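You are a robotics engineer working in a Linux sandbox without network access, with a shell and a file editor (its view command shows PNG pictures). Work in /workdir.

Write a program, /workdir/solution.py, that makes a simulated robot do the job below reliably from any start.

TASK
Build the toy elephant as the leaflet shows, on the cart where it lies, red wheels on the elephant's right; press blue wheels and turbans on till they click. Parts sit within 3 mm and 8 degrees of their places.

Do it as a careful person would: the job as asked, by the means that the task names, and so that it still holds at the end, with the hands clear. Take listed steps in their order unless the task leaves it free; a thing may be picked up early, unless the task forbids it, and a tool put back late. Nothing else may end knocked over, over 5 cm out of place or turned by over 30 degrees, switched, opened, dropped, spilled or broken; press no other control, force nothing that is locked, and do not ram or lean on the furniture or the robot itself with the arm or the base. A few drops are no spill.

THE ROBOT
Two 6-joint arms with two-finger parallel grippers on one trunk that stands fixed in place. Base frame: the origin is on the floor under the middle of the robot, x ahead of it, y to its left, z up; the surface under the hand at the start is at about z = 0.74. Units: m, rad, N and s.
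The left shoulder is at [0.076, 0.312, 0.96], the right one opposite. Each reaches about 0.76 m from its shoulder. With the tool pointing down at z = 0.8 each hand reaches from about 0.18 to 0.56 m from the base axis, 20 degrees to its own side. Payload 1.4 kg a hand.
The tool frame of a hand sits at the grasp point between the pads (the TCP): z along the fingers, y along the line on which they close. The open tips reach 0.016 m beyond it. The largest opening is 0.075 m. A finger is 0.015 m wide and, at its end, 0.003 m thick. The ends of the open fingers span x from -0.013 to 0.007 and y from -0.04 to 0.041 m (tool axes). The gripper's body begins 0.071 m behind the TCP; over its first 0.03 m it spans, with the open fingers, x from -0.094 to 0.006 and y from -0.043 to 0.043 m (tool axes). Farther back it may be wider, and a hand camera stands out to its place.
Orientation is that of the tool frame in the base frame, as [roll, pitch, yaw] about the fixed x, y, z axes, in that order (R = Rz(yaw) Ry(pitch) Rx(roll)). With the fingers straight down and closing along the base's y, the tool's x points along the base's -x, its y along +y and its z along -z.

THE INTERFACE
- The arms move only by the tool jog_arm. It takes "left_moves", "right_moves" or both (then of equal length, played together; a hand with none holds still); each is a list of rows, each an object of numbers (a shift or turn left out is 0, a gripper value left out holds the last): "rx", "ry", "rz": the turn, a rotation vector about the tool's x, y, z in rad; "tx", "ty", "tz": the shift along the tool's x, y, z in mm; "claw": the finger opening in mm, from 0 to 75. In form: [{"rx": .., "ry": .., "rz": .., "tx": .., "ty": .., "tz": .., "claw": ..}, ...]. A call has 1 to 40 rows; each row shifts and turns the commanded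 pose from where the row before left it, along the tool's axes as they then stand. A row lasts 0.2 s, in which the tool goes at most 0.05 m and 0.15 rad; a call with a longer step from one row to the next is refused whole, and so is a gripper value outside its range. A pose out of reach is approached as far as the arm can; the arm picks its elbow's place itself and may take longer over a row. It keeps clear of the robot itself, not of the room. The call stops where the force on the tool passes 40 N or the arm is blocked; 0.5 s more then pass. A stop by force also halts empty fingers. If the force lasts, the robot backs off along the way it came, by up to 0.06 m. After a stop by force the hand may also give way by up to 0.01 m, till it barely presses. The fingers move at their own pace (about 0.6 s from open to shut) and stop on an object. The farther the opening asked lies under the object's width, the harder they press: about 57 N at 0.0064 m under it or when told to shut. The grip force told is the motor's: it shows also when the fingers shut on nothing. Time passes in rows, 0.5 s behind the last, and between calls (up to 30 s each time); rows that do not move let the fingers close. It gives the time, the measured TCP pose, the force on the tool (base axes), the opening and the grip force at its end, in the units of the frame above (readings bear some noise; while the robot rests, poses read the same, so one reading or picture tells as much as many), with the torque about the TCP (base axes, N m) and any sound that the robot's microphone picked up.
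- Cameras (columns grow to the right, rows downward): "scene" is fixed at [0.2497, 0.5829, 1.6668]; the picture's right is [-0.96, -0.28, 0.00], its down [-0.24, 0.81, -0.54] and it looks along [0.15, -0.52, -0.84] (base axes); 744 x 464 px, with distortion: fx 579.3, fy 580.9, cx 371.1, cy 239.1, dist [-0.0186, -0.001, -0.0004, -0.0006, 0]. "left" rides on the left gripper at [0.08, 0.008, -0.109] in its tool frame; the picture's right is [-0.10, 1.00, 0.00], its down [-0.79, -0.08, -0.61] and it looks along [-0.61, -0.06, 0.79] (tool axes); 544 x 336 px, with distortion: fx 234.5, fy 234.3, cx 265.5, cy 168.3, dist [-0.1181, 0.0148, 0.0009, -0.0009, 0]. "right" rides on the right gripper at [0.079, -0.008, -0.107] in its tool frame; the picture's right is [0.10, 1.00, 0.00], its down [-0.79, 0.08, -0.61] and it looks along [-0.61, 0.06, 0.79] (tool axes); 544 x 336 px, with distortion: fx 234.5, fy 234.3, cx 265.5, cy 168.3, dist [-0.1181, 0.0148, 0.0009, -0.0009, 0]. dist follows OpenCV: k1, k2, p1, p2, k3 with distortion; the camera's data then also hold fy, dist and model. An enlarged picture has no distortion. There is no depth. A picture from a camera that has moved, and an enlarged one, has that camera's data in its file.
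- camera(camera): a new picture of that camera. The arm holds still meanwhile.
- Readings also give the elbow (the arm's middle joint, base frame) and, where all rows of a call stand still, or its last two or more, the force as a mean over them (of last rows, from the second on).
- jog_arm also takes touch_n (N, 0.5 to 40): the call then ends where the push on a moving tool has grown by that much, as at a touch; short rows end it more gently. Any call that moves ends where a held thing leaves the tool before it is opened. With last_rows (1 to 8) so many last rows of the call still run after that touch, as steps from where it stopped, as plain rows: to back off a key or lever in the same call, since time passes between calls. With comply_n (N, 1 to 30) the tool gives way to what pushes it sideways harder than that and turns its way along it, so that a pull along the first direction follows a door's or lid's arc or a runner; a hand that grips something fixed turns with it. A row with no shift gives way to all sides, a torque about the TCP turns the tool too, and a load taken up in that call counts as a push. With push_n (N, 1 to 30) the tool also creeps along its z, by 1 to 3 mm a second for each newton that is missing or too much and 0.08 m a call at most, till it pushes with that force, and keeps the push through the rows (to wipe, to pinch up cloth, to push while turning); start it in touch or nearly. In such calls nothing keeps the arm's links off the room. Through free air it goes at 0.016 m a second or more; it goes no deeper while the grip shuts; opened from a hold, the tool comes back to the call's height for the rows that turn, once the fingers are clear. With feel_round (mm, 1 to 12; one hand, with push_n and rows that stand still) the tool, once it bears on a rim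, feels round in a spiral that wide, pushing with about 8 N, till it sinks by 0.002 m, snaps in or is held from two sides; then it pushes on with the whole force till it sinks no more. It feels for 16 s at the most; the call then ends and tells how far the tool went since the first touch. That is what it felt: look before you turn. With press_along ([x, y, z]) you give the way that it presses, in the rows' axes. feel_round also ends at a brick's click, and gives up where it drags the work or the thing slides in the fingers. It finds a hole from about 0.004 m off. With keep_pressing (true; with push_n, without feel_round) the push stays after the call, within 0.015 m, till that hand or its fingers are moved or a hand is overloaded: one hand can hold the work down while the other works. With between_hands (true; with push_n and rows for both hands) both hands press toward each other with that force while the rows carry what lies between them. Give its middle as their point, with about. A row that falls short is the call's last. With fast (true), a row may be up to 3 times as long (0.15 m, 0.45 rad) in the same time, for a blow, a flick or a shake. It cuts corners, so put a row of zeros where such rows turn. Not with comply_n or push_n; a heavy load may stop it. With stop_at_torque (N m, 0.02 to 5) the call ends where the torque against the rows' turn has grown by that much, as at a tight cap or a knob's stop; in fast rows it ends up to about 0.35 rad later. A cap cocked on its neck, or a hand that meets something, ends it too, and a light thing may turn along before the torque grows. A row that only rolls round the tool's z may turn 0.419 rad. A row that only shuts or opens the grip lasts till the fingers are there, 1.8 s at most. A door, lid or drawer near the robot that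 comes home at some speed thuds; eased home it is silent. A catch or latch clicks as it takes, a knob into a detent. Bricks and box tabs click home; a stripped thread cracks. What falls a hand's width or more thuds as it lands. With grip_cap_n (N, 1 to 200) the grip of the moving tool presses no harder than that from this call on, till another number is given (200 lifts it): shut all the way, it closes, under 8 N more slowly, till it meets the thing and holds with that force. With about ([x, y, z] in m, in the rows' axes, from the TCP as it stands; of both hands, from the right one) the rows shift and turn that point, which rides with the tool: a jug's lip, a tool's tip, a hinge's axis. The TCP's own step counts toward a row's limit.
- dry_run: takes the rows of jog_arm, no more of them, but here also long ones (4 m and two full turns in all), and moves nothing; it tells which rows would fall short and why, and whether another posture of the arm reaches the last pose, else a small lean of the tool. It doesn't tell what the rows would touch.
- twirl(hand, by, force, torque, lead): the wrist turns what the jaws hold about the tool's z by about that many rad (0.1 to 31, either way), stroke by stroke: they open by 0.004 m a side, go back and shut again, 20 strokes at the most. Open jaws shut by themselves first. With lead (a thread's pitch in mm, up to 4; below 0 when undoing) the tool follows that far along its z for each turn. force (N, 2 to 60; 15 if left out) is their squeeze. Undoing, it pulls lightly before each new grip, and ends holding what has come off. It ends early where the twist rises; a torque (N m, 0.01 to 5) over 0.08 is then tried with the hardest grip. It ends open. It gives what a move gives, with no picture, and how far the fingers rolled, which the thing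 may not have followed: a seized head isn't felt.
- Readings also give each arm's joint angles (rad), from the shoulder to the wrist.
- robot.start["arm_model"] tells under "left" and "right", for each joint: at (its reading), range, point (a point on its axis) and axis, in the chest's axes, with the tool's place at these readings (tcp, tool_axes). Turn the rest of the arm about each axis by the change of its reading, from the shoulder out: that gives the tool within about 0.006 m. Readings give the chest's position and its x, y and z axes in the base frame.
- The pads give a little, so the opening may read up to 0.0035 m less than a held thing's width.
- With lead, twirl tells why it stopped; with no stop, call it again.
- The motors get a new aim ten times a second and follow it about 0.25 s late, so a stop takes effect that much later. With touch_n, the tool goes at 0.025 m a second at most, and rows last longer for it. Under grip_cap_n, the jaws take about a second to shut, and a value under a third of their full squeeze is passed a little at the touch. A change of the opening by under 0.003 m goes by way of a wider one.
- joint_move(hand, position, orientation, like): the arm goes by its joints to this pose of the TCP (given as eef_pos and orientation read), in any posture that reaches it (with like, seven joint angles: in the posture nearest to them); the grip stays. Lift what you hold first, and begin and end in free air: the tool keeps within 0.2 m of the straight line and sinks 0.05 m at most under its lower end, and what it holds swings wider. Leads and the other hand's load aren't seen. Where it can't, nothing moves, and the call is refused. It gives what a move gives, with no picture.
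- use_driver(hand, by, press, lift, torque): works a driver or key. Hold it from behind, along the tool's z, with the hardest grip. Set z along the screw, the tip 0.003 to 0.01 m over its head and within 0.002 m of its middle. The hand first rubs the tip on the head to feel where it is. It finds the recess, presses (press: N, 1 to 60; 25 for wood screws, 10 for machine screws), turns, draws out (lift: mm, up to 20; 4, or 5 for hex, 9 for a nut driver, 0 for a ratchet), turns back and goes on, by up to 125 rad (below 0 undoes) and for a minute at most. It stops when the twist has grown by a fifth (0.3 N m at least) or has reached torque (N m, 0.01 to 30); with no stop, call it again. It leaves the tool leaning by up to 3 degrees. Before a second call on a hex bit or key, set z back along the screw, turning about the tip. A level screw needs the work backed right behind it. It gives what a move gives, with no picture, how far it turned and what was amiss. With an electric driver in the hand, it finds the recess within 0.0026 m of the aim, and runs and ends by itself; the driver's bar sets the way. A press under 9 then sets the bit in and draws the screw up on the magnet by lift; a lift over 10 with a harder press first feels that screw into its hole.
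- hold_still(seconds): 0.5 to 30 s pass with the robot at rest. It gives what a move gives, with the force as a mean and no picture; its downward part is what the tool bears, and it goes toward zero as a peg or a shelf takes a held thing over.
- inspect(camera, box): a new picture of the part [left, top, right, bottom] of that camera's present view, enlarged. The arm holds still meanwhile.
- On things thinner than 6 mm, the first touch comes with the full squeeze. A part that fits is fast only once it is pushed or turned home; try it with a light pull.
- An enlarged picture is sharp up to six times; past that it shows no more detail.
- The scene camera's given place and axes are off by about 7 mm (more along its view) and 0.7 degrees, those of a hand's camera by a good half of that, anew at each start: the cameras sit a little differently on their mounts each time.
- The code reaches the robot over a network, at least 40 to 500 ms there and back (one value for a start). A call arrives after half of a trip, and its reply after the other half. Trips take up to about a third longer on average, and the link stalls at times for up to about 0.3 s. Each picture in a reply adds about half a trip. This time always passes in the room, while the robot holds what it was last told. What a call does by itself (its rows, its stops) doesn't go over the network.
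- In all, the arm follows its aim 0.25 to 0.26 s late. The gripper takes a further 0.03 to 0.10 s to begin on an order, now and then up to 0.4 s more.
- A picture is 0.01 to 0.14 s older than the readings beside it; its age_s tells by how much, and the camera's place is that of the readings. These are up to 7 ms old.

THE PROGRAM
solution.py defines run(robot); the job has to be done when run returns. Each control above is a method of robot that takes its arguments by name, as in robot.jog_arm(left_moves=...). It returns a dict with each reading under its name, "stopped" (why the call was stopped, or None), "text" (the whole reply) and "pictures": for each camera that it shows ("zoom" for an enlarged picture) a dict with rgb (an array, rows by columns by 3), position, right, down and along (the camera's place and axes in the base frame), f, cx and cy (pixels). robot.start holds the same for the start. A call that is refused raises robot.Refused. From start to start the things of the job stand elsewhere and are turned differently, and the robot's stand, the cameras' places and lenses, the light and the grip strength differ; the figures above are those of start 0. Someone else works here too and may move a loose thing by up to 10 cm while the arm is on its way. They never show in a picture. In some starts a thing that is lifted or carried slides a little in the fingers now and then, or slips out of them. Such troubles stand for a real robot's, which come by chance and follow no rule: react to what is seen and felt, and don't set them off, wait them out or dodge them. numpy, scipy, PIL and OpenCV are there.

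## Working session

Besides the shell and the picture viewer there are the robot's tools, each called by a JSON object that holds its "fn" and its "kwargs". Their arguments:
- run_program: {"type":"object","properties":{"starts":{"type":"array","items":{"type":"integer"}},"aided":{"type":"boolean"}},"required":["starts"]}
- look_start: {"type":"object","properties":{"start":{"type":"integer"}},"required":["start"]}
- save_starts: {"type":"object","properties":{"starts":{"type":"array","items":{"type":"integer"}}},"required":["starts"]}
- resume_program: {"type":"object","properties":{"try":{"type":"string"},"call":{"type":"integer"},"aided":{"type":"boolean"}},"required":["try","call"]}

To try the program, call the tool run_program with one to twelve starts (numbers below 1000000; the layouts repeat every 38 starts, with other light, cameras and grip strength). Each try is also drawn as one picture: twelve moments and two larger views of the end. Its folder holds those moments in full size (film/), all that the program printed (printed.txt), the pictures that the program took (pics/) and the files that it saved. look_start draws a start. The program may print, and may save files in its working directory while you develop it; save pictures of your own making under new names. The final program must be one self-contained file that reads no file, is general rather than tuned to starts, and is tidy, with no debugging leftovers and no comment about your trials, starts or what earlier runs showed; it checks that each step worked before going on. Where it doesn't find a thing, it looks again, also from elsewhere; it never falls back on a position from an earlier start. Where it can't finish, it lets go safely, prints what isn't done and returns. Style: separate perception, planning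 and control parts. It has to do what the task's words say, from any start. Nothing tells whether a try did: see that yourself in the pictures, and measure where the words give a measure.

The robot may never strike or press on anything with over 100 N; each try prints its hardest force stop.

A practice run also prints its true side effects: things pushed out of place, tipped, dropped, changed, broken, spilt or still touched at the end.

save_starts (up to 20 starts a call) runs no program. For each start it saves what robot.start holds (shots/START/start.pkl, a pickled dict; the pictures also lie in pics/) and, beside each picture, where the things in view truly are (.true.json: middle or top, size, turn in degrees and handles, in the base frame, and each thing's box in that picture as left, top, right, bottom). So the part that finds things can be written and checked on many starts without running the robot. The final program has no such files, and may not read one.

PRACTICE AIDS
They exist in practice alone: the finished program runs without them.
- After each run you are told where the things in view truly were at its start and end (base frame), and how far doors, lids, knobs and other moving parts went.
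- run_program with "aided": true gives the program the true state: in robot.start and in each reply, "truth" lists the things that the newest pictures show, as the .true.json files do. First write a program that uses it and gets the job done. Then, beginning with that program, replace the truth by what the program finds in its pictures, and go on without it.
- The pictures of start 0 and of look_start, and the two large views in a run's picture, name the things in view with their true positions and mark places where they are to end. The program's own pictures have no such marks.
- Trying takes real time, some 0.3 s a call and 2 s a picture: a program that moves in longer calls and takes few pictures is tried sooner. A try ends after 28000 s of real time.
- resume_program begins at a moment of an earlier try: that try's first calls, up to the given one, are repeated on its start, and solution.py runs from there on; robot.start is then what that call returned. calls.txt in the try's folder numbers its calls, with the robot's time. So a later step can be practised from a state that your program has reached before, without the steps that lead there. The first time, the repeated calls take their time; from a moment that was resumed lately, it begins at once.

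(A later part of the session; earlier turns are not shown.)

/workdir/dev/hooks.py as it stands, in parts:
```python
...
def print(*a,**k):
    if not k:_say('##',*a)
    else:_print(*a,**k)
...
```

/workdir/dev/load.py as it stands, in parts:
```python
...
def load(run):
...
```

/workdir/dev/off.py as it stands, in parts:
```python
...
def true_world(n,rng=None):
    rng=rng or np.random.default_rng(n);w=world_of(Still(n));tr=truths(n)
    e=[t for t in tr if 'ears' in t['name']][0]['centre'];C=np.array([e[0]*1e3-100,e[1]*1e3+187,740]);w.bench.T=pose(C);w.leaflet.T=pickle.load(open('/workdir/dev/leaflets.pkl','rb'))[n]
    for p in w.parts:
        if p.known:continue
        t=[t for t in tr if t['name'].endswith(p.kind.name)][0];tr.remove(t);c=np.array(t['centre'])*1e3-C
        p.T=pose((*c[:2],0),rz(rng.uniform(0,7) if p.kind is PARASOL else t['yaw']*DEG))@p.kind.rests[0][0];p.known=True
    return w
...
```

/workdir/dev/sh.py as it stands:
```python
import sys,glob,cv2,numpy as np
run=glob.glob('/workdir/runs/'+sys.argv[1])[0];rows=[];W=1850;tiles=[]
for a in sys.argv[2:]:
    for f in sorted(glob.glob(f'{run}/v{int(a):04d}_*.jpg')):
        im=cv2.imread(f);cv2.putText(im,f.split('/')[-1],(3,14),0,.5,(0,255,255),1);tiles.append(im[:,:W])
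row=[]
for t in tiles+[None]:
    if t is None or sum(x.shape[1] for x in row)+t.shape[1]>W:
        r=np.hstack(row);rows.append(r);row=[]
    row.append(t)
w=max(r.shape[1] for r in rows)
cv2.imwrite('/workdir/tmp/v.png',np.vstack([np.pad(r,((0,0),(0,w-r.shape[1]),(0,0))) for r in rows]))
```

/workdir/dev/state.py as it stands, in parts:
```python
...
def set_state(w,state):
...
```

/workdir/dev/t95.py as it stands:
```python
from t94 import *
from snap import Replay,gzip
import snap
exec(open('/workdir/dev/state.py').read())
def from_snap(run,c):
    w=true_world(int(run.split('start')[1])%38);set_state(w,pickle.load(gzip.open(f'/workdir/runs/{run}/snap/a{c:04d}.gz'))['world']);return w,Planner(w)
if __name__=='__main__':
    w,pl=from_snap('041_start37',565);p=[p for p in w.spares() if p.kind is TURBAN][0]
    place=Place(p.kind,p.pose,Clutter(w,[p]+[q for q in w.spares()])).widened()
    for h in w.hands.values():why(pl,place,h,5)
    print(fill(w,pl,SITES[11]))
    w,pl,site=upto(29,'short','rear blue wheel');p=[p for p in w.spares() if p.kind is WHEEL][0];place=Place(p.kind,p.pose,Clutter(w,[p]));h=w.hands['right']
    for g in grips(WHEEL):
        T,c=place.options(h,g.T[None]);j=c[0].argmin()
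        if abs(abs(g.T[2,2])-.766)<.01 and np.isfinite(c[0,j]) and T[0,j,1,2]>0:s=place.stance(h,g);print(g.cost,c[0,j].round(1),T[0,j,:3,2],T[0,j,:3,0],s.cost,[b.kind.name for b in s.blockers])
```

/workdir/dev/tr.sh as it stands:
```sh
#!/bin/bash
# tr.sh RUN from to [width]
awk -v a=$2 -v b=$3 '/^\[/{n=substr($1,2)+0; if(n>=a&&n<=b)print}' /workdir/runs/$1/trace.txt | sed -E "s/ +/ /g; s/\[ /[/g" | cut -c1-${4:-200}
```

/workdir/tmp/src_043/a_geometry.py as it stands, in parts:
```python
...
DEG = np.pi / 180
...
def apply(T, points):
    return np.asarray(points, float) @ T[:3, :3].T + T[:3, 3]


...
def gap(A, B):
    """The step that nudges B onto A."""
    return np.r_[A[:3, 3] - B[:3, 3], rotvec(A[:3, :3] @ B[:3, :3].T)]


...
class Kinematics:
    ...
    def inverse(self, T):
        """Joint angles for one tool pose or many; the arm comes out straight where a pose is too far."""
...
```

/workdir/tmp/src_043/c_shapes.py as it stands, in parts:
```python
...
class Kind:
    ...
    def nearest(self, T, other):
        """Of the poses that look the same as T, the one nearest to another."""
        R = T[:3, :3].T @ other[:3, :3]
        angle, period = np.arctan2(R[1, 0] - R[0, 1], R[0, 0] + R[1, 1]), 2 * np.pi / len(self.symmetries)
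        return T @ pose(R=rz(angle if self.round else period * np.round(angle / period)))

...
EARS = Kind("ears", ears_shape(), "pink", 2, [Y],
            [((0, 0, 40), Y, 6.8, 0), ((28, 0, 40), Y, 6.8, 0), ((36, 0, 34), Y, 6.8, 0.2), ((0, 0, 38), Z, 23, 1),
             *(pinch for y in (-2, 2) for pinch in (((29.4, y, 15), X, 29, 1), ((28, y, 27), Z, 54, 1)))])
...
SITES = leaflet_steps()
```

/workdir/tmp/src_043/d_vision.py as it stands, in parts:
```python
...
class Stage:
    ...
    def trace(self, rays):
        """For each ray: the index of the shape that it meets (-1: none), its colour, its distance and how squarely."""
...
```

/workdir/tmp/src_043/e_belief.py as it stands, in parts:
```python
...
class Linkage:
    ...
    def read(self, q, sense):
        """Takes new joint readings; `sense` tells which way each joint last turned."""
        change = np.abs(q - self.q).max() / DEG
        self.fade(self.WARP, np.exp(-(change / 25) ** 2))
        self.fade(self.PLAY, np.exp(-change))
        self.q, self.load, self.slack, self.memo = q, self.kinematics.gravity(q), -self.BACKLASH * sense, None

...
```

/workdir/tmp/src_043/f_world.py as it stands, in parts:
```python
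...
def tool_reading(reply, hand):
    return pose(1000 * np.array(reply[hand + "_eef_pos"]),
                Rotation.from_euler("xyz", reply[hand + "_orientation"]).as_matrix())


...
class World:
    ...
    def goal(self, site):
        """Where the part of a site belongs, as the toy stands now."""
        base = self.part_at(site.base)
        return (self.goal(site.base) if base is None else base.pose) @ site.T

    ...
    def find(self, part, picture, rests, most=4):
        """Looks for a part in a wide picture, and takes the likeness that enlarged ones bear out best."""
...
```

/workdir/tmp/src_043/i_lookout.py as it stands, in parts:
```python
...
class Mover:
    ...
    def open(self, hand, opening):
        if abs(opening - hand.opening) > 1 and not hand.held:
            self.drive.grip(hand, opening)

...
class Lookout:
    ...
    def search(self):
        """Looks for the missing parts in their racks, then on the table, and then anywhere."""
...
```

```bash
cd /workdir/dev; cat log.py state.py | head -50; cat > t101.py <<'E'
from t95 import *
import glob,re
for run in sys.argv[1:]:
    L=pickle.load(open(f'/workdir/runs/{run}/log.pkl','rb')) if 0 else None
    f=open(f'/workdir/runs/{run}/log.pkl','rb');L=[]
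    try:
        while 1:L.append(pickle.load(f))
    except EOFError:pass
    if len(L)==1:L=L[0]
    tr=open(f'/workdir/runs/{run}/trace.txt').read();tr=tr[tr.index('ADVANCE ears'):];tr=tr[:tr.find('ADVANCE saddle')]
    snaps=sorted(int(s[-7:-3]) for s in glob.glob(f'/workdir/runs/{run}/snap/s*'))
    w=true_world(0);print(run)
    for m in re.finditer(r'\[(\d+)\] +feed -> (\w+)',tr):
        end=int(m[1]);c=max(s for s in snaps if s<end)
        set_state(w,pickle.load(gzip.open(f'/workdir/runs/{run}/snap/s{c:04d}.gz'))['world'])
        p=[p for p in w.parts if p.kind is EARS][0];h=p.parent;site=SITES[5];out=[]
        for k in range(c,end+1):
            r=L[k][-1]
            if h.name+'_eef_pos' not in r:continue
            h.read(h.kinematics.inverse(tool_reading(r,h.name)),h.linkage.sense,7)
            G=EARS.nearest(w.goal(site),p.pose);d=apply(p.pose,site.lead)-apply(G,site.lead);a=gap(p.pose,G)[3:]/DEG
            out.append(f'd{d[2]:.1f} x{d[0]:+.1f} y{d[1]:+.1f} yaw{a[2]:+.1f} r{a[0]:+.1f}')
        print('  ',m[2],' | '.join(out[-6:]))
E
python t101.py 043_start31 043_start74 043_start25 041_start304 040_start283 040_start284 039_start243 039_start274 043_start29 043_start37 2>&1 | cut -c1-260
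```

```text
import pickle as _pk
class Logged:
    def __init__(s,robot):
        s._r=robot;s.start=robot.start;s.Refused=robot.Refused
        s._f=open('log.pkl','wb');s._w('start',{},robot.start)
    def _w(s,n,kw,r):
        d=dict(r)
        d['pictures']={k:{a:b for a,b in v.items() if a!='rgb'} for k,v in r.get('pictures',{}).items()}
        _pk.dump((n,kw,d),s._f);s._f.flush()
    def __getattr__(s,n):
        f=getattr(s._r,n)
        def g(**kw):
            r=f(**kw);s._w(n,kw,r);return r
        return g

def get_state(w):
    M=w.belief.members;S=[]
    for m in M:
        d={k:v for k,v in vars(m).items() if k in('T','errors','q','load','slack','known','opening','approved')}
        for k in('parent','held'):
            if hasattr(m,k):d[k]=None if getattr(m,k) is None else M.index(getattr(m,k))
        if hasattr(m,'site'):d['site']=m.site and m.site.name
        if isinstance(m,Hand):d['fixed']=[f.T for f in m.fingers+m.links]
        S.append(d)
    import copy
    return copy.deepcopy((w.belief.P,S))
def set_state(w,state):
    import copy
    P,S=copy.deepcopy(state);M=w.belief.members
    for m,d in zip(M,S):
        if len(d.get('errors',()))==24:
            i=m.slots.start+18;d['errors']=np.insert(d['errors'],[18]*6,0);P=np.insert(np.insert(P,[i]*6,0,0),[i]*6,0,1);P[i:i+6,i:i+6]=np.diag(m.SPREAD[18:24]**2)
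    w.belief.P=np.pad(P,(0,len(w.belief.P)-len(P)))
    for m,d in zip(M,S):
        for k,v in d.items():
            if k in('parent','held'):v=None if v is None else M[v]
            if k=='site':v=next((s for s in SITES if s.name==v),None)
            if k=='fixed':
                for f,T in zip(m.fingers+m.links,v):f.T=T
            else:setattr(m,k,v)
        m.memo=None
043_start31
Traceback (most recent call last):
  File "/workdir/dev/t101.py", line 20, in <module>
    h.read(h.kinematics.inverse(tool_reading(r,h.name)),h.linkage.sense,7)
                                                        ^^^^^^^^^^^^^^^
AttributeError: 'Linkage' object has no attribute 'sense'
```

```bash
cd /workdir/dev; grep -n -A22 "^class Linkage" ../src/e_belief.py | head -60; sed -i 's/h.linkage.sense/sense/; s/^        for k in range(c,end+1):/        sense=h.linkage.slack\/(h.linkage.SLACK if hasattr(h.linkage,"SLACK") else np.inf)\n&/' t101.py; grep -n "slack" ../src/e_belief.py
```

```text
72:class Linkage:
73-    """The end of an arm: where its joints are read to be, corrected by the errors being estimated.
74-
75-    These are, six numbers each: the joints' offsets, the pose of the arm's base, the joints' give under load,
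76-    their warp, which changes from one posture to another, and their play, which changes with every move.
77-    """
78-
79-    LIKELY = np.r_[np.zeros(9), np.array([0, -0.85, 0, 0, 0.04, 0.03, 0.3, 0.4, 0]) * DEG, np.zeros(12)]
80-    SPREAD = np.r_[np.array([0.6, 0.6, 0.7, 2.3, 1.6, 2.5]) * DEG, 9, 3, 3,
81-                   np.array([0.25, 0.35, 0.1, 0, 0.02, 0.08, 0.15, 0.2, 0,
82-                             0.02, 0.03, 0.04, 0.1, 0.1, 0.1, 0.06, 0.03, 0.04, 0.07, 0.07, 0.07]) * DEG]
83-    WARP, PLAY = np.arange(18, 24), np.arange(24, 30)
84-    BACKLASH = np.array([0.11, 0.02, 0, 0.02, 0.03, 0.04]) * DEG
85-    DROOP = np.array([0, 0, 0, 0.08, 0.1, 0]) * DEG
86-
87-    def __init__(self, belief, kinematics):
88-        self.belief, self.kinematics = belief, kinematics
89-        self.errors, self.slots = self.LIKELY.copy(), belief.enrol(self, np.diag(self.SPREAD ** 2))
90-        self.q, self.load, self.slack, self.memo = np.zeros(6), np.zeros(6), np.zeros(6), None
91-
92-    def read(self, q, sense):
93-        """Takes new joint readings; `sense` tells which way each joint last turned."""
94-        change = np.abs(q - self.q).max() / DEG
90:        self.q, self.load, self.slack, self.memo = np.zeros(6), np.zeros(6), np.zeros(6), None
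97:        self.q, self.load, self.slack, self.memo = q, self.kinematics.gravity(q), -self.BACKLASH * sense, None
119:            q, base = self.q + self.slack + self.bend(errors, self.load), self.base(errors)
```

```bash
cd /workdir/dev; sed -i 's/sense=h.linkage.slack.*/sense=-h.linkage.slack\/np.maximum(Linkage.BACKLASH,1e-9)/' t101.py; python t101.py 043_start31 043_start74 043_start25 041_start304 040_start283 040_start284 039_start243 039_start274 043_start29 043_start37 2>&1 | cut -c1-260
```

```text
043_start31
   False d46.2 x-0.3 y+0.0 yaw-0.3 r+0.0 | d40.8 x-0.8 y-0.1 yaw+0.1 r-0.2 | d27.6 x-1.0 y+0.3 yaw-0.1 r-0.2 | d24.1 x+0.6 y+1.8 yaw+0.1 r+0.6 | d23.9 x+0.0 y+0.8 yaw+0.0 r+0.3
   False d51.0 x+0.2 y-0.1 yaw+0.1 r+0.2 | d45.8 x+0.2 y+0.0 yaw+0.4 r+0.2 | d43.1 x+0.5 y+0.7 yaw+0.3 r+0.3 | d29.6 x+0.3 y+0.2 yaw+0.2 r+0.1 | d24.2 x+0.9 y+2.0 yaw+0.4 r+1.0 | d24.0 x+0.9 y+0.7 yaw+0.3 r+0.2
   False d52.4 x-0.5 y+0.4 yaw+0.4 r+0.3 | d45.9 x+0.2 y+0.9 yaw+0.3 r+0.4 | d41.3 x-0.2 y+1.3 yaw+0.3 r+0.5 | d31.2 x+0.0 y+0.1 yaw+0.3 r+0.4 | d25.2 x+0.4 y+2.3 yaw+0.4 r+1.0 | d24.8 x+0.5 y+1.1 yaw+0.1 r+0.7
   False d42.0 x+2.0 y-0.8 yaw-0.6 r-0.2 | d29.3 x+0.8 y-0.2 yaw-0.7 r-0.1 | d24.9 x+2.1 y+2.4 yaw-0.5 r+0.3 | d23.9 x+1.3 y-0.6 yaw-0.7 r-0.5 | d25.0 x+1.3 y+3.6 yaw-0.1 r+1.1 | d23.6 x+1.0 y+0.7 yaw-0.5 r-0.4
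   False d40.2 x-0.6 y-0.7 yaw-0.3 r-0.2 | d26.9 x+0.2 y-0.5 yaw-0.6 r-0.1 | d23.5 x+1.4 y+1.3 yaw-0.2 r+0.4 | d22.5 x+1.2 y-1.1 yaw-0.7 r-0.1 | d22.6 x+0.7 y+1.2 yaw-0.1 r+0.8 | d22.1 x+1.2 y-0.3 yaw-0.3 r-0.3
043_start74
   False d52.6 x+0.8 y+0.1 yaw+0.1 r+0.2 | d45.1 x+1.0 y-0.4 yaw+0.0 r+0.0 | d40.5 x+0.5 y-0.2 yaw+0.0 r+0.1 | d29.2 x+0.1 y+0.2 yaw+0.1 r+0.1 | d25.5 x+1.9 y+2.0 yaw+0.3 r+1.0 | d25.7 x+0.5 y+0.4 yaw+0.4 r+0.2
   False d53.2 x-0.9 y+0.7 yaw-0.0 r-0.1 | d46.5 x-1.0 y+0.4 yaw-0.1 r+0.0 | d41.9 x+0.3 y-0.1 yaw-0.3 r-0.4 | d28.6 x-2.0 y+1.2 yaw+0.1 r-0.2 | d24.7 x+0.1 y+2.9 yaw+0.0 r+0.4 | d25.0 x-1.6 y+2.1 yaw-0.1 r+0.1
   False d53.4 x+0.2 y+0.4 yaw-0.2 r-0.2 | d46.7 x-0.1 y+0.4 yaw-0.1 r-0.0 | d40.8 x-0.3 y+0.6 yaw+0.1 r-0.2 | d27.6 x+0.1 y-0.6 yaw-0.1 r-0.3 | d24.4 x+1.5 y+1.5 yaw+0.1 r+0.4 | d24.0 x-0.1 y+1.2 yaw-0.1 r-0.3
   False d51.0 x+0.5 y+0.6 yaw+0.0 r-0.4 | d45.9 x+0.3 y+0.3 yaw-0.2 r-0.0 | d41.2 x+1.9 y+1.2 yaw-0.1 r-0.2 | d30.0 x-0.5 y+1.8 yaw-0.1 r-0.1 | d23.6 x+1.9 y+2.1 yaw+0.1 r+0.5 | d23.2 x+1.0 y+1.0 yaw-0.1 r-0.1
   True d47.6 x+0.5 y+0.8 yaw+0.3 r+0.3 | d40.5 x+0.3 y+0.2 yaw+0.1 r+0.2 | d29.2 x-0.2 y+0.2 yaw+0.3 r+0.4 | d17.0 x-0.0 y-0.7 yaw-0.1 r+0.2 | d5.1 x+0.2 y-1.0 yaw+0.1 r+0.2 | d0.5 x+0.5 y-0.2 yaw+0.2 r+0.2
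043_start25
   False d50.9 x-0.8 y+1.1 yaw+0.2 r+0.0 | d45.1 x+1.9 y-0.4 yaw-0.2 r+0.0 | d42.6 x+0.8 y+0.9 yaw-0.1 r+0.1 | d28.6 x-1.4 y+1.7 yaw+0.2 r+0.1 | d23.7 x+1.1 y+2.5 yaw+0.3 r+0.8 | d23.7 x-0.1 y+1.2 yaw+0.1 r+0.4
   False d53.0 x-1.0 y+0.2 yaw+0.2 r+0.2 | d44.6 x-0.7 y-0.1 yaw+0.1 r+0.2 | d40.7 x+0.1 y+0.6 yaw+0.1 r+0.4 | d27.8 x-1.2 y-0.4 yaw+0.0 r-0.1 | d24.3 x-0.8 y+2.0 yaw+0.7 r+0.6 | d23.8 x-1.7 y+0.6 yaw+0.6 r+0.2
   True d45.6 x+0.3 y+0.2 yaw+0.2 r+0.1 | d39.6 x-0.9 y+1.1 yaw+0.3 r+0.3 | d26.6 x-0.4 y-1.3 yaw+0.2 r+0.0 | d16.3 x-0.4 y-0.5 yaw+0.1 r+0.1 | d4.2 x-0.7 y+0.3 yaw+0.3 r+0.0 | d-0.1 x-0.8 y+0.7 yaw+0.3 r+0.3
041_start304
   False d51.5 x+0.3 y+0.0 yaw+0.1 r+0.0 | d48.7 x-0.5 y+1.1 yaw-0.2 r-0.2 | d40.4 x-0.0 y-0.7 yaw+0.0 r-0.0 | d28.4 x-0.9 y+0.5 yaw-0.2 r-0.1 | d23.8 x+0.4 y-0.1 yaw-0.2 r+0.3 | d23.9 x-0.2 y+0.1 yaw+0.0 r+0.0
   False d52.3 x+0.2 y-0.1 yaw+0.2 r-0.2 | d45.7 x-0.3 y+0.4 yaw+0.5 r-0.2 | d40.1 x-0.4 y-0.1 yaw+0.5 r-0.2 | d29.8 x+0.8 y+0.2 yaw+0.4 r+0.0 | d23.7 x+0.2 y-0.0 yaw+0.4 r+0.4 | d23.7 x-0.3 y+0.6 yaw+0.3 r+0.2
   False d50.7 x+0.2 y+0.3 yaw+0.1 r+0.1 | d48.0 x-0.3 y-0.4 yaw+0.2 r-0.0 | d41.7 x-1.0 y+0.6 yaw+0.3 r-0.1 | d29.0 x-1.5 y-0.9 yaw+0.1 r-0.1 | d24.0 x-1.5 y+0.7 yaw+0.3 r+0.5 | d23.7 x-0.9 y+0.1 yaw-0.0 r+0.2
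   False d52.3 x-0.6 y+0.1 yaw-0.6 r+0.0 | d48.4 x-0.0 y+0.7 yaw-0.2 r+0.2 | d38.3 x-3.2 y-4.4 yaw-0.5 r-1.2 | d27.4 x-1.6 y-0.1 yaw-0.4 r+0.0 | d23.2 x-0.7 y+1.9 yaw-0.3 r+0.5 | d23.2 x-1.1 y+1.6 yaw-0.3 r+0.2
   True d47.1 x-0.6 y+0.5 yaw+0.3 r+0.2 | d41.2 x+0.1 y+0.5 yaw-0.0 r+0.3 | d30.7 x-0.9 y+0.6 yaw+0.3 r+0.3 | d15.8 x-0.8 y-0.0 yaw-0.0 r+0.3 | d4.0 x-0.2 y-0.8 yaw+0.3 r+0.5 | d0.3 x-0.3 y+0.3 yaw-0.0 r+0.4
040_start283
   False d53.3 x+0.4 y+0.3 yaw+0.5 r+0.0 | d47.1 x+0.6 y-0.7 yaw+0.3 r-0.1 | d40.3 x+0.0 y+0.2 yaw+0.2 r-0.0 | d29.2 x+0.9 y-0.6 yaw+0.4 r-0.1 | d24.2 x+1.4 y+2.4 yaw+0.4 r+0.9 | d23.8 x+0.1 y+0.2 yaw+0.4 r+0.2
   False d51.4 x-1.1 y+1.3 yaw-0.4 r-0.3 | d43.9 x-0.1 y+0.9 yaw-0.2 r-0.3 | d39.7 x+0.0 y+1.4 yaw-0.4 r-0.0 | d26.9 x-0.7 y+1.6 yaw-0.4 r-0.2 | d23.9 x+0.2 y+3.8 yaw+0.2 r+0.4 | d23.5 x-0.2 y+2.6 yaw-0.1 r+0.1
   False d52.2 x-0.3 y-0.5 yaw+0.3 r+0.1 | d46.1 x+0.4 y-0.4 yaw-0.0 r+0.0 | d40.6 x+0.1 y+0.2 yaw+0.3 r-0.1 | d30.1 x+0.1 y+0.5 yaw+0.3 r+0.1 | d24.4 x+0.7 y+2.8 yaw+0.5 r+0.9 | d23.9 x-0.5 y+2.0 yaw+0.4 r+0.5
   True d45.1 x-1.0 y-0.4 yaw+0.0 r+0.2 | d40.5 x-0.8 y-1.4 yaw-0.2 r-0.1 | d29.7 x-0.8 y-0.3 yaw+0.2 r+0.4 | d18.9 x-0.7 y-0.4 yaw+0.1 r+0.2 | d6.6 x-0.6 y-0.2 yaw+0.1 r+0.2 | d0.9 x-0.7 y+0.7 yaw+0.2 r+0.3
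040_start284
   False d51.6 x+0.1 y+0.5 yaw-0.1 r+0.0 | d45.4 x+0.2 y+0.3 yaw-0.2 r+0.1 | d40.7 x+0.2 y-1.0 yaw+0.2 r+0.0 | d27.4 x-0.8 y+0.3 yaw-0.0 r+0.2 | d23.4 x+1.9 y+0.1 yaw-0.2 r+0.4 | d23.7 x+1.2 y+0.6 yaw+0.2 r+0.5
   False d47.3 x+0.7 y+0.3 yaw+0.0 r+0.1 | d41.2 x-0.3 y-0.3 yaw+0.1 r+0.1 | d27.7 x-0.8 y-0.2 yaw+0.1 r-0.4 | d23.4 x+0.7 y+1.7 yaw+0.0 r+0.3 | d23.7 x+0.2 y+2.1 yaw-0.0 r-0.0
   True d45.1 x+0.5 y+0.1 yaw+0.0 r-0.4 | d39.2 x-0.4 y+0.3 yaw+0.5 r-0.0 | d28.0 x+0.5 y-0.7 yaw-0.0 r-0.3 | d16.6 x-0.3 y+0.1 yaw+0.2 r-0.3 | d3.8 x-0.4 y-0.0 yaw+0.3 r-0.3 | d-0.3 x-1.0 y+0.4 yaw+0.3 r-0.3
039_start243
   False d52.1 x-0.5 y+0.0 yaw-0.3 r-0.2 | d46.0 x-0.3 y+0.3 yaw-0.2 r-0.2 | d41.2 x+0.1 y+0.3 yaw-0.2 r-0.1 | d29.7 x-0.0 y+0.0 yaw-0.2 r-0.1 | d24.4 x+0.5 y-3.5 yaw-0.3 r-1.2 | d23.7 x-0.9 y-0.3 yaw-0.2 r-0.1
   False d53.0 x+0.1 y+0.2 yaw+0.4 r-0.4 | d47.8 x+1.4 y+0.0 yaw+0.5 r-0.3 | d42.2 x+1.2 y-0.1 yaw+0.5 r-0.4 | d30.4 x-0.6 y-0.3 yaw+0.4 r-0.3 | d24.4 x-0.6 y-1.6 yaw+0.5 r-1.1 | d24.0 x-1.2 y+0.4 yaw+0.4 r-0.5
   True d46.6 x+0.4 y-0.2 yaw-0.1 r-0.1 | d41.0 x+0.7 y+0.3 yaw-0.3 r-0.1 | d28.8 x-0.0 y-0.2 yaw-0.3 r-0.1 | d17.2 x-0.2 y-0.4 yaw-0.1 r-0.1 | d5.4 x+0.1 y+0.6 yaw-0.0 r-0.1 | d-0.0 x-1.0 y-0.4 yaw-0.2 r-0.0
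039_start274
   False d52.0 x-0.2 y-0.3 yaw-0.1 r-0.1 | d47.7 x+0.2 y+0.7 yaw+0.0 r+0.0 | d43.0 x+0.1 y-0.3 yaw-0.1 r-0.1 | d29.3 x+0.2 y+0.1 yaw-0.1 r+0.0 | d23.3 x-0.5 y+0.6 yaw-0.0 r+0.4 | d23.8 x+0.2 y-0.1 yaw-0.0 r+0.1
   False d47.0 x+1.0 y-0.9 yaw-0.3 r-0.1 | d40.4 x-1.6 y+0.4 yaw+0.0 r-0.0 | d28.4 x-0.4 y-0.5 yaw-0.0 r+0.1 | d23.5 x-0.3 y+0.5 yaw-0.0 r+0.3 | d23.7 x-0.9 y+0.5 yaw+0.1 r+0.1
   True d47.3 x-1.3 y+0.6 yaw+0.2 r+0.2 | d43.0 x-0.5 y+0.1 yaw+0.0 r+0.2 | d28.9 x-0.7 y+0.1 yaw+0.1 r+0.0 | d17.0 x-0.8 y+0.0 yaw+0.1 r+0.2 | d5.9 x-0.4 y+0.0 yaw+0.1 r+0.3 | d-0.2 x-0.7 y-0.1 yaw-0.1 r+0.1
043_start29
   True d45.3 x+0.3 y-0.3 yaw-0.0 r-0.2 | d39.4 x+0.0 y+0.4 yaw-0.0 r+0.0 | d27.8 x-0.8 y-0.3 yaw+0.1 r-0.2 | d17.9 x-0.1 y+1.0 yaw+0.0 r+0.1 | d5.2 x-0.3 y+0.5 yaw+0.1 r+0.2 | d-0.1 x-0.8 y+1.4 yaw-0.0 r+0.1
043_start37
   True d45.0 x+0.5 y-1.0 yaw-0.1 r+0.1 | d41.8 x-0.4 y+0.9 yaw-0.0 r+0.3 | d30.3 x+0.1 y-0.3 yaw-0.1 r+0.1 | d18.1 x-0.1 y-0.3 yaw-0.1 r+0.1 | d5.0 x-0.5 y+0.5 yaw+0.1 r+0.0 | d0.0 x+0.3 y+0.2 yaw+0.1 r+0.3
```

```bash
cd /workdir; python - <<'E'
import glob,re,collections
S=collections.defaultdict(list)
for f in sorted(glob.glob('runs/03[79]_*/trace.txt')+glob.glob('runs/04[013]_*/trace.txt')):
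    cur=None
    for l in open(f):
        if m:=re.search(r'\] *insert <.*> (?:front |rear )?([a-z ]+?)(?: <|$)',l):
            m=re.search(r'insert <[^>]*> (?:front |rear )?([a-z ]+)',l);cur=[];S[m[1].strip()].append(cur)
        elif m:=re.search(r'stir -> None \S+ d=(\S+)',l):cur.append(f's{float(m[1]):.0f}')
        elif m:=re.search(r'feed -> (\w+) \S+ d=(\S+)',l):cur.append(m[1][0]+f'{float(m[2]):.0f}')
for k,v in S.items():
    print(k,len(v),'attempts',sorted(collections.Counter(sum(x[0] in 'TF' for x in c) for c in v).items()),'stirred',sum(any(x[0]=='s' for x in c) for c in v))
    print('    ',' | '.join(' '.join(c) for c in v if any(x[0]=='F' for x in c) or sum(x[0]=='T' for x in c)>1)[:900])
    print('    ok:',' | '.join(' '.join(c) for c in v if len(c)>1 and sum(x[0] in 'TF' for x in c)==1)[:300])
E
grep -h "## Setback" runs/03[79]_*/trace.txt runs/04[013]_*/trace.txt | sed -E 's/.*## Setback at the (front |rear )?//' | sort | uniq -c | sort -rn
```

```text
axle 120 attempts [(1, 120)] stirred 24
     
    ok: s50 s22 T16 | s38 s21 T14 | s50 s8 T8 | s46 s26 T15 | s15 T15 | s49 T15 | s13 T13 | s49 T15 | s64 s23 s16 T16 | s49 s18 T13 | s38 s11 T11 | s49 T16 | s52 s12 T12 | s52 T16 | s50 T15 | s50 T14 | s49 s18 T14 | s52 T16 | s51 s31 T12 | s49 s21 s14 T14 | s50 T16 | s8 T8 | s16 T16 | s48 T12
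blue wheel 120 attempts [(1, 119), (2, 1)] stirred 41
     s11 s11 F11 s2 T2
    ok: s4 T2 | s5 T1 | s7 T1 | s2 T2 | s3 T3 | s2 T2 | s3 T3 | s5 T1 | s2 T2 | s3 T3 | s1 T1 | s5 T1 | s4 T1 | s3 T3 | s1 T1 | s4 T1 | s2 T2 | s3 T3 | s3 T3 | s0 T0 | s6 T2 | s4 T1 | s3 T3 | s11 s4 T0 | s4 T0 | s1 T1 | s3 T3 | s5 T1 | s2 T2 | s4 T0 | s1 T1 | s2 T2 | s5 T1 | s6 T2 | s4 T1 | s0 T0 | s5 T1 | 
elephant 60 attempts [(1, 58), (2, 2)] stirred 11
     s6 F6 s0 T0 | s6 F6 T-0
    ok: s0 T0 | s2 T1 | s1 T1 | s0 T0 | s0 T0 | s0 T0 | s0 T0 | s2 T2 | s0 T0
ears 59 attempts [(1, 40), (2, 6), (3, 7), (4, 2), (5, 4)] stirred 30
     s24 F24 T0 | s24 F24 s24 F24 s14 T0 | s24 F24 s24 F24 s13 T1 | s24 F24 s24 F24 s24 F24 s24 F24 T1 | s24 F24 s24 F24 s33 s23 F23 T0 | s24 F24 s24 F24 T0 | s24 F24 s23 F23 T-0 | s24 F24 s44 T0 | s24 F24 T0 | s24 F24 s24 F24 T1 | s24 F24 s24 F24 s24 F24 T1 | s24 F24 s24 F24 T0 | s24 F24 s24 F24 s24 F24 s39 s24 F24 T1 | s24 F24 T0 | s24 F24 T-0 | s24 F24 T-0 | s24 F24 s24 F24 T0 | s24 F24 s24 F24 s24 F24 s24 s24 F24 s22 s22 F22 | s25 F25 s25 F25 s24 F24 s24 F24 T0
    ok: s0 T0 | s17 T0 | s14 T1 | s44 s18 s0 T0 | s19 T0 | s41 T-0 | s14 T1 | s37 s-0 T-0 | s44 T0 | s37 s8 s0 T0 | s10 T0
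saddle 58 attempts [(1, 58)] stirred 13
     
    ok: s30 s9 T-0 | s-0 T-0 | s23 T0 | s25 T0 | s4 T0 | s22 s9 T0 | s23 T0 | s26 s7 T-0 | s26 T1 | s23 T-0 | s20 T1 | s3 T-0 | s1 T1
seat 58 attempts [(1, 58)] stirred 6
     
    ok: s0 T0 | s2 T0 | s-0 T-0 | s0 T0 | s4 T1 | s0 T0
rider 115 attempts [(1, 115)] stirred 25
     
    ok: s1 T1 | s6 T-1 | s7 T1 | s4 T-0 | s4 T-0 | s3 s1 T1 | s2 T2 | s3 T1 | s5 T1 | s4 s2 T2 | s-0 T-0 | s-1 T-1 | s1 T1 | s5 T1 | s1 T1 | s2 T2 | s3 T0 | s3 T3 | s3 T3 | s1 T1 | s1 T1 | s2 T2 | s3 T3 | s6 T0 | s3 T-0
turban 113 attempts [(1, 113)] stirred 8
     
    ok: s1 T1 | s4 T2 | s1 T1 | s1 T1 | s1 T1 | s2 T2 | s0 T0 | s1 T1
parasol 70 attempts [(1, 70)] stirred 15
     
    ok: s4 T1 | s1 T1 | s1 T1 | s-1 T-1 | s-1 T-1 | s2 T-0 | s0 T0 | s-0 T-0 | s-0 T-0 | s6 T0 | s3 T0 | s1 T1 | s0 T0 | s-0 T-0 | s2 T2
guard 114 attempts [(0, 2), (1, 111), (2, 1)] stirred 43
     s11 F11 s2 T2
    ok: s4 T0 | s2 T1 | s3 T0 | s4 T0 | s5 T-0 | s3 T1 | s3 T0 | s2 T2 | s4 T-0 | s4 s3 T3 | s2 T2 | s3 T0 | s1 T1 | s4 T-0 | s4 T1 | s5 T1 | s5 T-0 | s6 s1 T1 | s5 T1 | s2 T2 | s2 s2 T2 | s0 T0 | s5 T-0 | s2 s2 T2 | s4 s2 T2 | s3 T-0 | s5 T0 | s1 T1 | s6 T0 | s3 T0 | s2 s2 T2 | s4 T1 | s1 T1 | s2 T2 | s3 T
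     15 parasol: it doesn't sit in its place
     11 ears: no way to do it was found
      9 turban: no way to do it was found
      9 rider: no way to do it was found
      5 ears: the fingers don't close on the ears as they should
      3 turban: the turban isn't where it was
      3 seat: the seat isn't where it was
      3 elephant: the elephant isn't where it was
      2 saddle: the saddle isn't where it was
      2 guard: the guard sits badly in the hand
      2 guard: the guard isn't where it was
      2 guard: the guard isn't seen in the hand
      2 blue wheel: the wheel isn't where it was
      1 turban: the fingers don't close on the turban as they should
      1 saddle: stopped in row 9 (left hand): the held thing left the tool; the commanded pose is now the measured one
      1 parasol: the parasol sits badly in the hand
      1 parasol: the parasol isn't where it was
      1 guard: stopped in row 37 (right hand): the held thing left the tool; the commanded pose is now the measured one
      1 ears: the ears isn't where it was
      1 ears: the ears doesn't go home
      1 ears: stopped in row 3 (right hand): the held thing left the tool; the commanded pose is now the measured one
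      1 ears: stopped in row 1 (right hand): the held thing left the tool; the commanded pose is now the measured one
      1 blue wheel: the wheel sits badly in the hand
      1 axle: the axle sits badly in the hand
      1 axle: stopped in row 9 (left hand): the held thing left the tool; the commanded pose is now the measured one
```

```bash
cd /workdir; python - <<'E'
import pickle
def load(run):
    f=open(f'/workdir/runs/{run}/log.pkl','rb');L=[]
    try:
        while 1:L.append(pickle.load(f))
    except EOFError:return L
L=load('043_start31')
for c in (491,528,554,575,599):
    n,kw,r=L[c];print(c,n,kw.get('right_moves'),r['right_gripper_width'],r['right_gripper_force'],r['right_contact_force'])
for c in range(441,453):
    n,kw,r=L[c];print(c,n,len(kw.get('right_moves',[])),r.get('right_eef_pos'),r.get('right_gripper_width'),r.get('heard'))
E
python dev/sh.py 043_start31 490 527 551 596; dev/tr.sh 043_start21 85 125 200;  dev/tr.sh 043_start21 330 420 230 | grep -v "turban\|guard"
```

```text
491 jog_arm [{'claw': 22.0}, {}] 0.0234 10.7 [0.3, 0.2, 0.4]
528 jog_arm [{'claw': 22.0}, {}] 0.0239 10.5 [-2.7, -1.2, 1.4]
554 jog_arm [{'claw': 22.0}, {}] 0.0232 8.7 [1.9, 1.3, -0.2]
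575 jog_arm [{'claw': 22.0}, {}] 0.0222 0.0 [-1.3, -0.6, 0.2]
599 jog_arm [{'claw': 22.0}, {}] 0.0222 0.0 [-0.2, -0.3, -0.3]
441 inspect 0 None None None
442 jog_arm 29 [0.6267, -0.1909, 0.8382] 0.0066 None
443 jog_arm 1 [0.6281, -0.193, 0.8382] 0.0066 None
444 jog_arm 4 [0.6277, -0.1909, 0.8209] 0.0066 None
445 jog_arm 3 [0.6271, -0.1929, 0.8166] 0.0066 None
446 jog_arm 3 [0.628, -0.1934, 0.8121] 0.0066 None
447 jog_arm 4 [0.6286, -0.1919, 0.8117] 0.0066 None
448 jog_arm 2 [0.6283, -0.1915, 0.813] 0.0066 None
449 jog_arm 2 [0.6299, -0.1918, 0.8147] 0.0246 None
450 jog_arm 5 [0.6261, -0.1911, 0.8327] 0.0246 None
451 jog_arm 0 [0.6263, -0.1911, 0.833] 0.0246 None
452 jog_arm 35 [0.1993, -0.4934, 1.0056] 0.0246 None
[86] follow -> ears True l0.83x70 s0.86x40 / l0.84x71 s0.88x40 / l0.85x69 s0.84x41 err sd[0.25, 0.29, 0.12]
[87] follow -> turban True s0.85x111 / s0.85x111 / s0.85x112 err sd[0.15, 0.18, 0.1]
[87] next_carry rear axle <left c2.9 z[0.33, -0.75, -0.57] x[0.1 0.6 -0.8] at[562.1 239.3 772.3] o0> .
[87] next_carry -> <elephant 0.9 to [348.5 -122.5 740.3]>
[87] take elephant <left c0.5 z[0.36, 0.53, -0.77] x[-0.4 -0.6 -0.6] at[617.5 299.8 813.5] o46>
[92] follow -> elephant True l0.82x94 s0.87x160 l0.85x84 / l0.81x93 s0.86x160 l0.86x84 / l0.81x95 s0.85x160 l0.85x87 err sd[0.15, 0.17, 0.09]
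[98] follow -> elephant True l0.77x63 s0.89x160 / l0.76x62 s0.87x160 err sd[0.14, 0.16, 0.09]
[102] follow -> elephant True l0.80x59 s0.89x160 / l0.80x59 s0.89x160 err sd[0.16, 0.19, 0.28] inhand[54.9 -0. 49.7][-0.643, -0.003, -0.766] w27.5
[102] bring <elephant 0.9 to [348.5 -122.5 740.3]>
[103] !! stopped in row 9 (left hand): the held thing left the tool; the commanded pose is now the measured one
[103] ## Setback at the rear axle: stopped in row 9 (left hand): the held thing left the tool; the commanded pose is now the measured one
[106] follow -> axle True s0.92x160 / s0.91x160 err sd[0.14, 0.34, 0.57]
[106] inspect -> front axle 0.14 [-0.2 0.3 0.5] [0.5 0. 0.6]
[106] ADVANCE rear axle t=187 real=344 cpu=27
[108] follow -> ears True s0.86x41 / s0.86x41 / s0.88x40 err sd[0.26, 0.37, 0.13]
[109] follow -> guard True s0.83x103 / s0.83x103 / s0.85x103 err sd[0.15, 0.21, 0.1]
[110] follow -> turban True s0.84x127 / s0.87x127 / s0.83x128 err sd[0.15, 0.21, 0.11]
[112] find -> elephant True scene [577.1 338.4 754.1] up-0.00
[115] view -> left True [-97.4 -171.2 202.4]
[118] follow -> elephant True l0.83x160 s0.83x160 l0.85x160 / l0.84x160 s0.81x160 l0.86x160 err sd[0.11, 0.12, 0.14]
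[118] next_carry rear axle <left c0.7 z[0.22, -0.54, -0.81] x[-1. -0. -0.3] at[561.6 233.1 779.3] o0> .
[118] next_carry -> <elephant 2.7 to [591.5 457.6 754.2]>
[118] take elephant <left c0.2 z[0.42, -0.28, -0.86] x[-0.7 0.5 -0.5] at[613.7 328.4 763.1] o43>
[123] follow -> elephant True l0.85x157 s0.81x160 l0.86x151 / l0.84x157 s0.81x160 l0.86x152 / l0.83x158 s0.80x160 l0.86x158 err sd[0.11, 0.12, 0.11]
[331] next_carry elephant None .
[331] next_carry -> <elephant 3.8 to elephant>
[331] take elephant <left c0.7 z[0.77, -0.0, -0.64] x[-0.6 0. -0.8] at[486.5 453.4 762.2] o27>
[337] follow -> elephant True l0.73x51 s0.78x134 l0.81x49 / l0.73x50 s0.79x135 l0.80x47 / l0.78x53 s0.75x133 l0.81x51 err sd[0.16, 0.13, 0.07]
[345] follow -> elephant True l0.53x40 s0.20x136 / l0.63x41 s0.80x138 err sd[0.18, 0.16, 0.23]
[345] ## Setback at the elephant: the elephant isn't where it was
[349] ADVANCE elephant t=621 real=1025 cpu=89
[351] follow -> ears True s0.86x41 / s0.86x41 / s0.88x40 err sd[0.23, 0.36, 0.1]
[353] next_carry elephant None .
[353] next_carry -> <elephant 3.8 to elephant>
[353] take elephant <left c0.6 z[0.76, 0.0, -0.65] x[-0.6 -0. -0.8] at[494.6 454.7 762.9] o27>
[358] follow -> elephant True l0.76x47 s0.76x136 l0.73x44 / l0.76x53 s0.78x135 l0.69x49 / l0.73x49 s0.79x133 l0.68x45 err sd[0.17, 0.14, 0.21]
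[367] follow -> elephant True l0.49x44 s0.19x132 / l0.60x41 s0.78x136 err sd[0.18, 0.16, 0.28]
[367] ## Setback at the elephant: the elephant isn't where it was
[371] ADVANCE elephant t=654 real=1061 cpu=92
[373] follow -> ears True s0.86x41 / s0.86x41 / s0.88x40 err sd[0.24, 0.36, 0.11]
[376] next_carry elephant None .
[376] next_carry -> <elephant 3.8 to elephant>
[376] take elephant <left c0.6 z[0.76, -0.0, -0.65] x[-0.6 -0. -0.8] at[502.3 456.2 762.9] o27>
[381] follow -> elephant True l0.75x52 s0.76x134 l0.68x48 / l0.78x56 s0.79x132 l0.70x52 / l0.77x55 s0.77x130 l0.70x52 err sd[0.17, 0.14, 0.24]
[390] follow -> elephant True l0.54x58 s0.17x131 / l0.64x40 s0.74x132 err sd[0.19, 0.17, 0.31]
[390] ## Setback at the elephant: the elephant isn't where it was
[394] ADVANCE elephant t=688 real=1102 cpu=95
[396] follow -> ears True s0.86x41 / s0.86x41 / s0.88x40 err sd[0.25, 0.37, 0.12]
[398] follow -> seat True s0.78x160 l0.86x155 / s0.82x147 l0.86x154 / s0.85x143 l0.87x153 / s0.84x112 l0.86x117 err sd[0.15, 0.13, 0.09]
[400] next_carry elephant None .
[400] next_carry -> <elephant 3.8 to elephant>
[400] take elephant <left c0.6 z[0.76, 0.0, -0.64] x[-0.6 -0. -0.8] at[510.6 457.3 762.3] o27>
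[405] follow -> elephant True l0.73x47 s0.78x133 l0.69x46 / l0.75x47 s0.77x127 l0.68x46 / l0.76x52 s0.76x142 l0.67x49 err sd[0.16, 0.14, 0.19]
[412] follow -> elephant True l0.46x40 s0.75x127 / l0.54x58 s0.76x135 err sd[0.18, 0.17, 0.27]
```

View /workdir/tmp/v.png

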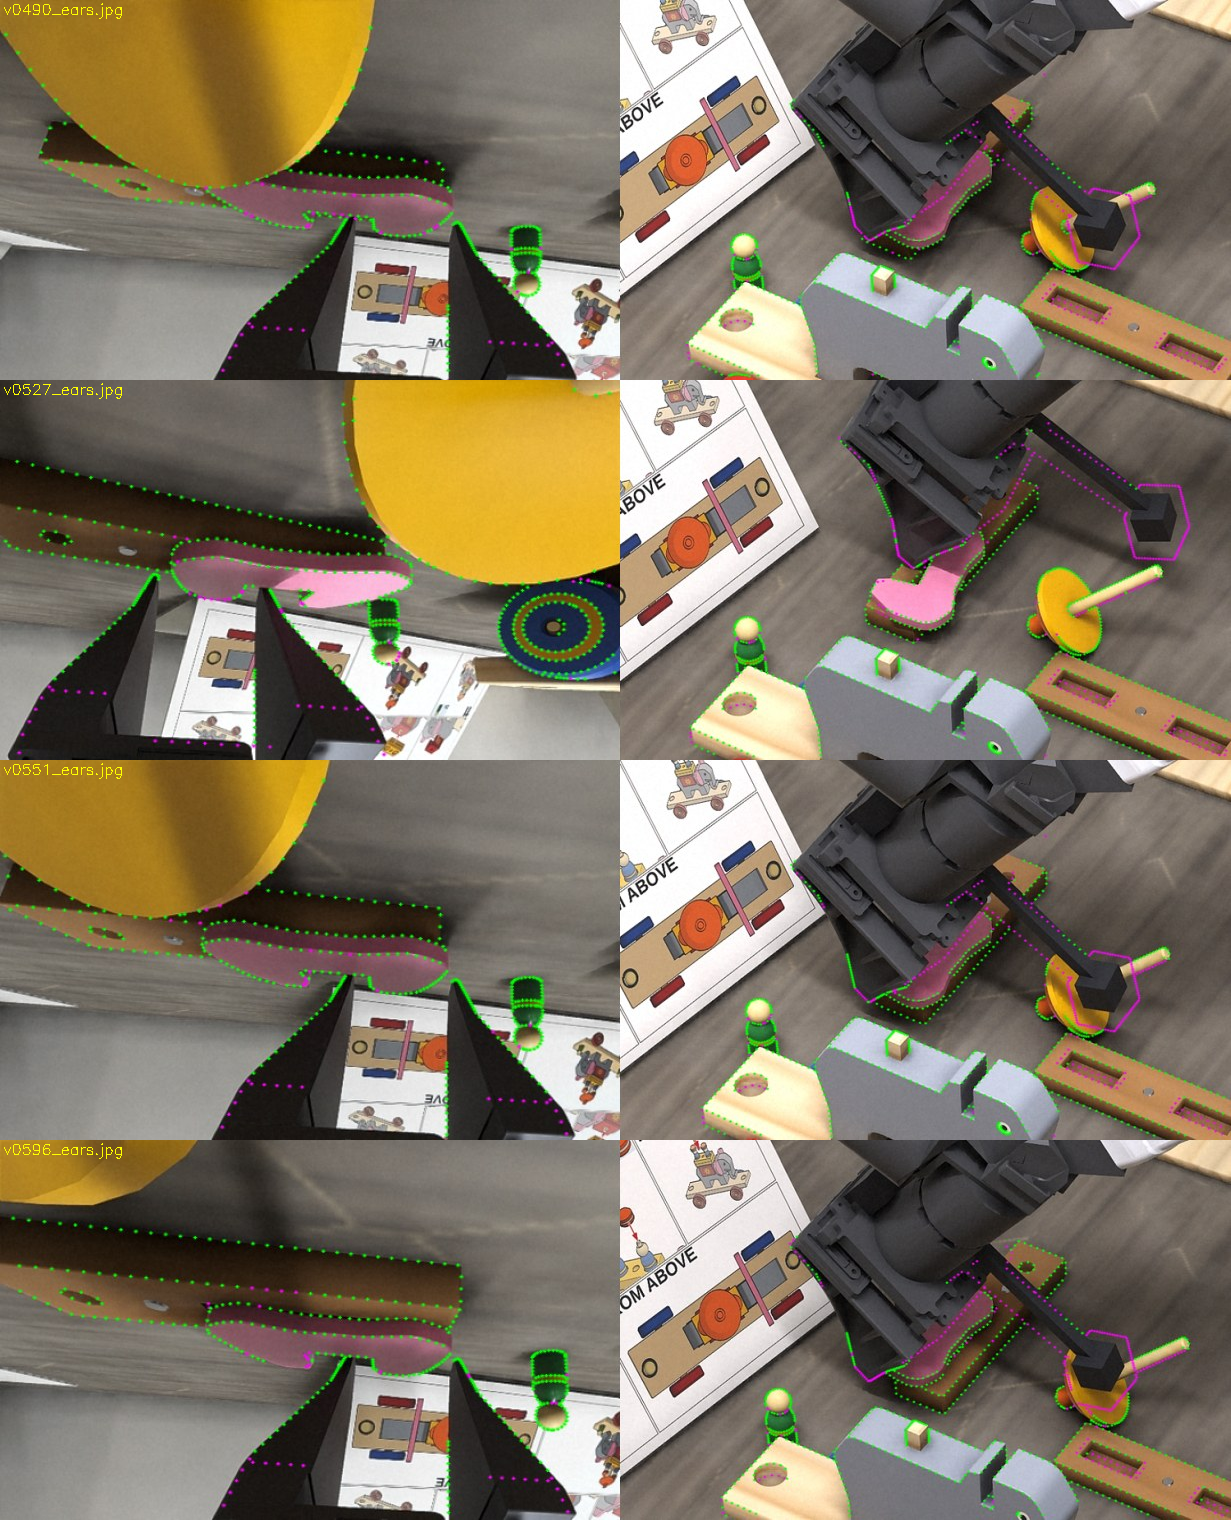

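```bash
cd /workdir; python dev/sh.py 043_start21 337 345 412; python - <<'E'
import pickle
def load(run):
    f=open(f'/workdir/runs/{run}/log.pkl','rb');L=[]
    try:
        while 1:L.append(pickle.load(f))
    except EOFError:return L
L=load('043_start21')
for c in [*range(337,346),*range(405,418)]:
    n,kw,r=L[c];print(c,n,len(kw.get('left_moves',[])),r.get('left_eef_pos'),r.get('left_gripper_width'),r.get('left_contact_force'))
E
dev/tr.sh 043_start21 412 452 180 | grep -v "turban\|guard"
```

```text
337 camera 0 None None None
338 jog_arm 1 [0.4837, 0.4606, 0.7971] 0.0267 [-1.4, -0.6, 0.2]
339 jog_arm 3 [0.4839, 0.4607, 0.7844] 0.0267 [-0.1, -1.3, 0.7]
340 jog_arm 4 [0.49, 0.4638, 0.7759] 0.0267 [-1.8, -1.5, 2.9]
341 jog_arm 3 [0.4822, 0.4607, 0.7625] 0.0267 [1.3, 0.0, 2.8]
342 jog_arm 1 [0.4823, 0.4597, 0.7633] 0.0267 [-0.1, -0.5, -1.5]
343 jog_arm 1 [0.4842, 0.4612, 0.7665] 0.0267 [0.9, 0.6, -0.3]
344 inspect 0 None None None
345 inspect 0 None None None
405 camera 0 None None None
406 jog_arm 1 [0.5097, 0.4636, 0.7981] 0.0267 [-4.4, -1.7, 0.3]
407 jog_arm 4 [0.5077, 0.4624, 0.782] 0.0267 [-0.3, 1.0, 0.7]
408 jog_arm 4 [0.5096, 0.4645, 0.7683] 0.0267 [-2.6, -0.1, 2.6]
409 jog_arm 1 [0.5093, 0.4635, 0.768] 0.0267 [1.0, 0.7, 2.4]
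410 jog_arm 1 [0.5089, 0.4639, 0.7659] 0.0267 [0.0, -0.2, -0.3]
411 inspect 0 None None None
412 inspect 0 None None None
413 jog_arm 1 [0.5107, 0.463, 0.7642] 0.0267 [-3.7, -1.3, 2.1]
414 jog_arm 1 [0.5107, 0.4635, 0.7651] 0.0267 [0.2, 0.6, -1.0]
415 jog_arm 1 [0.5107, 0.4637, 0.7652] 0.0267 [1.8, 0.8, -1.5]
416 jog_arm 1 [0.5111, 0.463, 0.7651] 0.0267 [-1.2, 0.7, -0.5]
417 jog_arm 1 [0.5111, 0.4632, 0.7652] 0.0267 [-0.7, -0.1, 0.0]
[412] follow -> elephant True l0.46x40 s0.75x127 / l0.54x58 s0.76x135 err sd[0.18, 0.17, 0.27]
[422] follow -> elephant True l0.67x60 s0.82x148 / l0.73x36 s0.80x133 err sd[0.17, 0.16, 0.37] inhand[-63.3 4.2 86.6][0.641, -0.001, -0.767] w8.4
[422] bring <elephant 3.8 to elephant>
[422] route -> left [0. 0. 18.] [-0. -0. -0.]
[426] follow -> elephant True l0.82x49 / l0.86x45 err sd[0.23, 0.36, 0.34] inhand[-62.9 4.1 87.1][0.64, -0.0, -0.769] w8.4
[426] insert <left c0.4 z[-0.0, -0.65, -0.76] x[-0. -0.8 0.7] at[488.4 186.9 895.2] o27> elephant
[427] view -> right True [-45.3 -263.2 88.5]
[429] follow -> elephant True l0.83x53 r0.54x122 / l0.85x65 r0.61x113 err sd[0.2, 0.68, 0.22] inhand[-58. 4. 90.4][0.591, -0.004, -0.807] w8.4
[430] view -> right True [-36.4 -196.8 202.6]
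[433] follow -> elephant True l0.87x65 r0.83x154 r0.83x138 / l0.87x65 r0.84x158 r0.83x143 / l0.89x66 r0.83x153 r0.84x138 err sd[0.15, 0.25, 0.19] inhand[-58.8 3.6 89.8][0.595, 0.00
[436] settle -> None 14.7 d=15.5 lat[1.5 -0. 0. ] F[3.4 0.8 -1.6]
[439] settle -> None 9.7 d=10.3 lat[0.7 0.1 -0. ] F[-0.1 -0.5 -1.7]
[441] follow -> elephant True l0.83x44 r0.74x147 / l0.86x73 r0.78x158 / l0.82x74 r0.79x158 err sd[0.14, 0.23, 0.21] inhand[-58.7 3.6 89.9][0.594, 0.004, -0.804] w8.4
[442] settle -> None 8.2 d=7.3 lat[-0.2 -0.1 0. ] F[-1.8 -0.6 -2.6]
[444] feed -> True 0.0 d=0.6 lat[0.9 -0.7 0. ] F[1.9 0.8 -0.4]
[446] settle -> None 0.6 d=0.6 lat[0.1 0.8 -0. ] F[-3.9 -2. -1.4]
[452] follow -> elephant True l0.88x79 r0.83x144 s0.81x83 / l0.87x79 r0.83x146 s0.80x83 err sd[0.15, 0.24, 0.21]
[452] inspect -> elephant 0.15 [0.2 0.2 0.5] [0.5 -0.2 -0.1]
[452] ADVANCE ears t=776 real=1204 cpu=106
```

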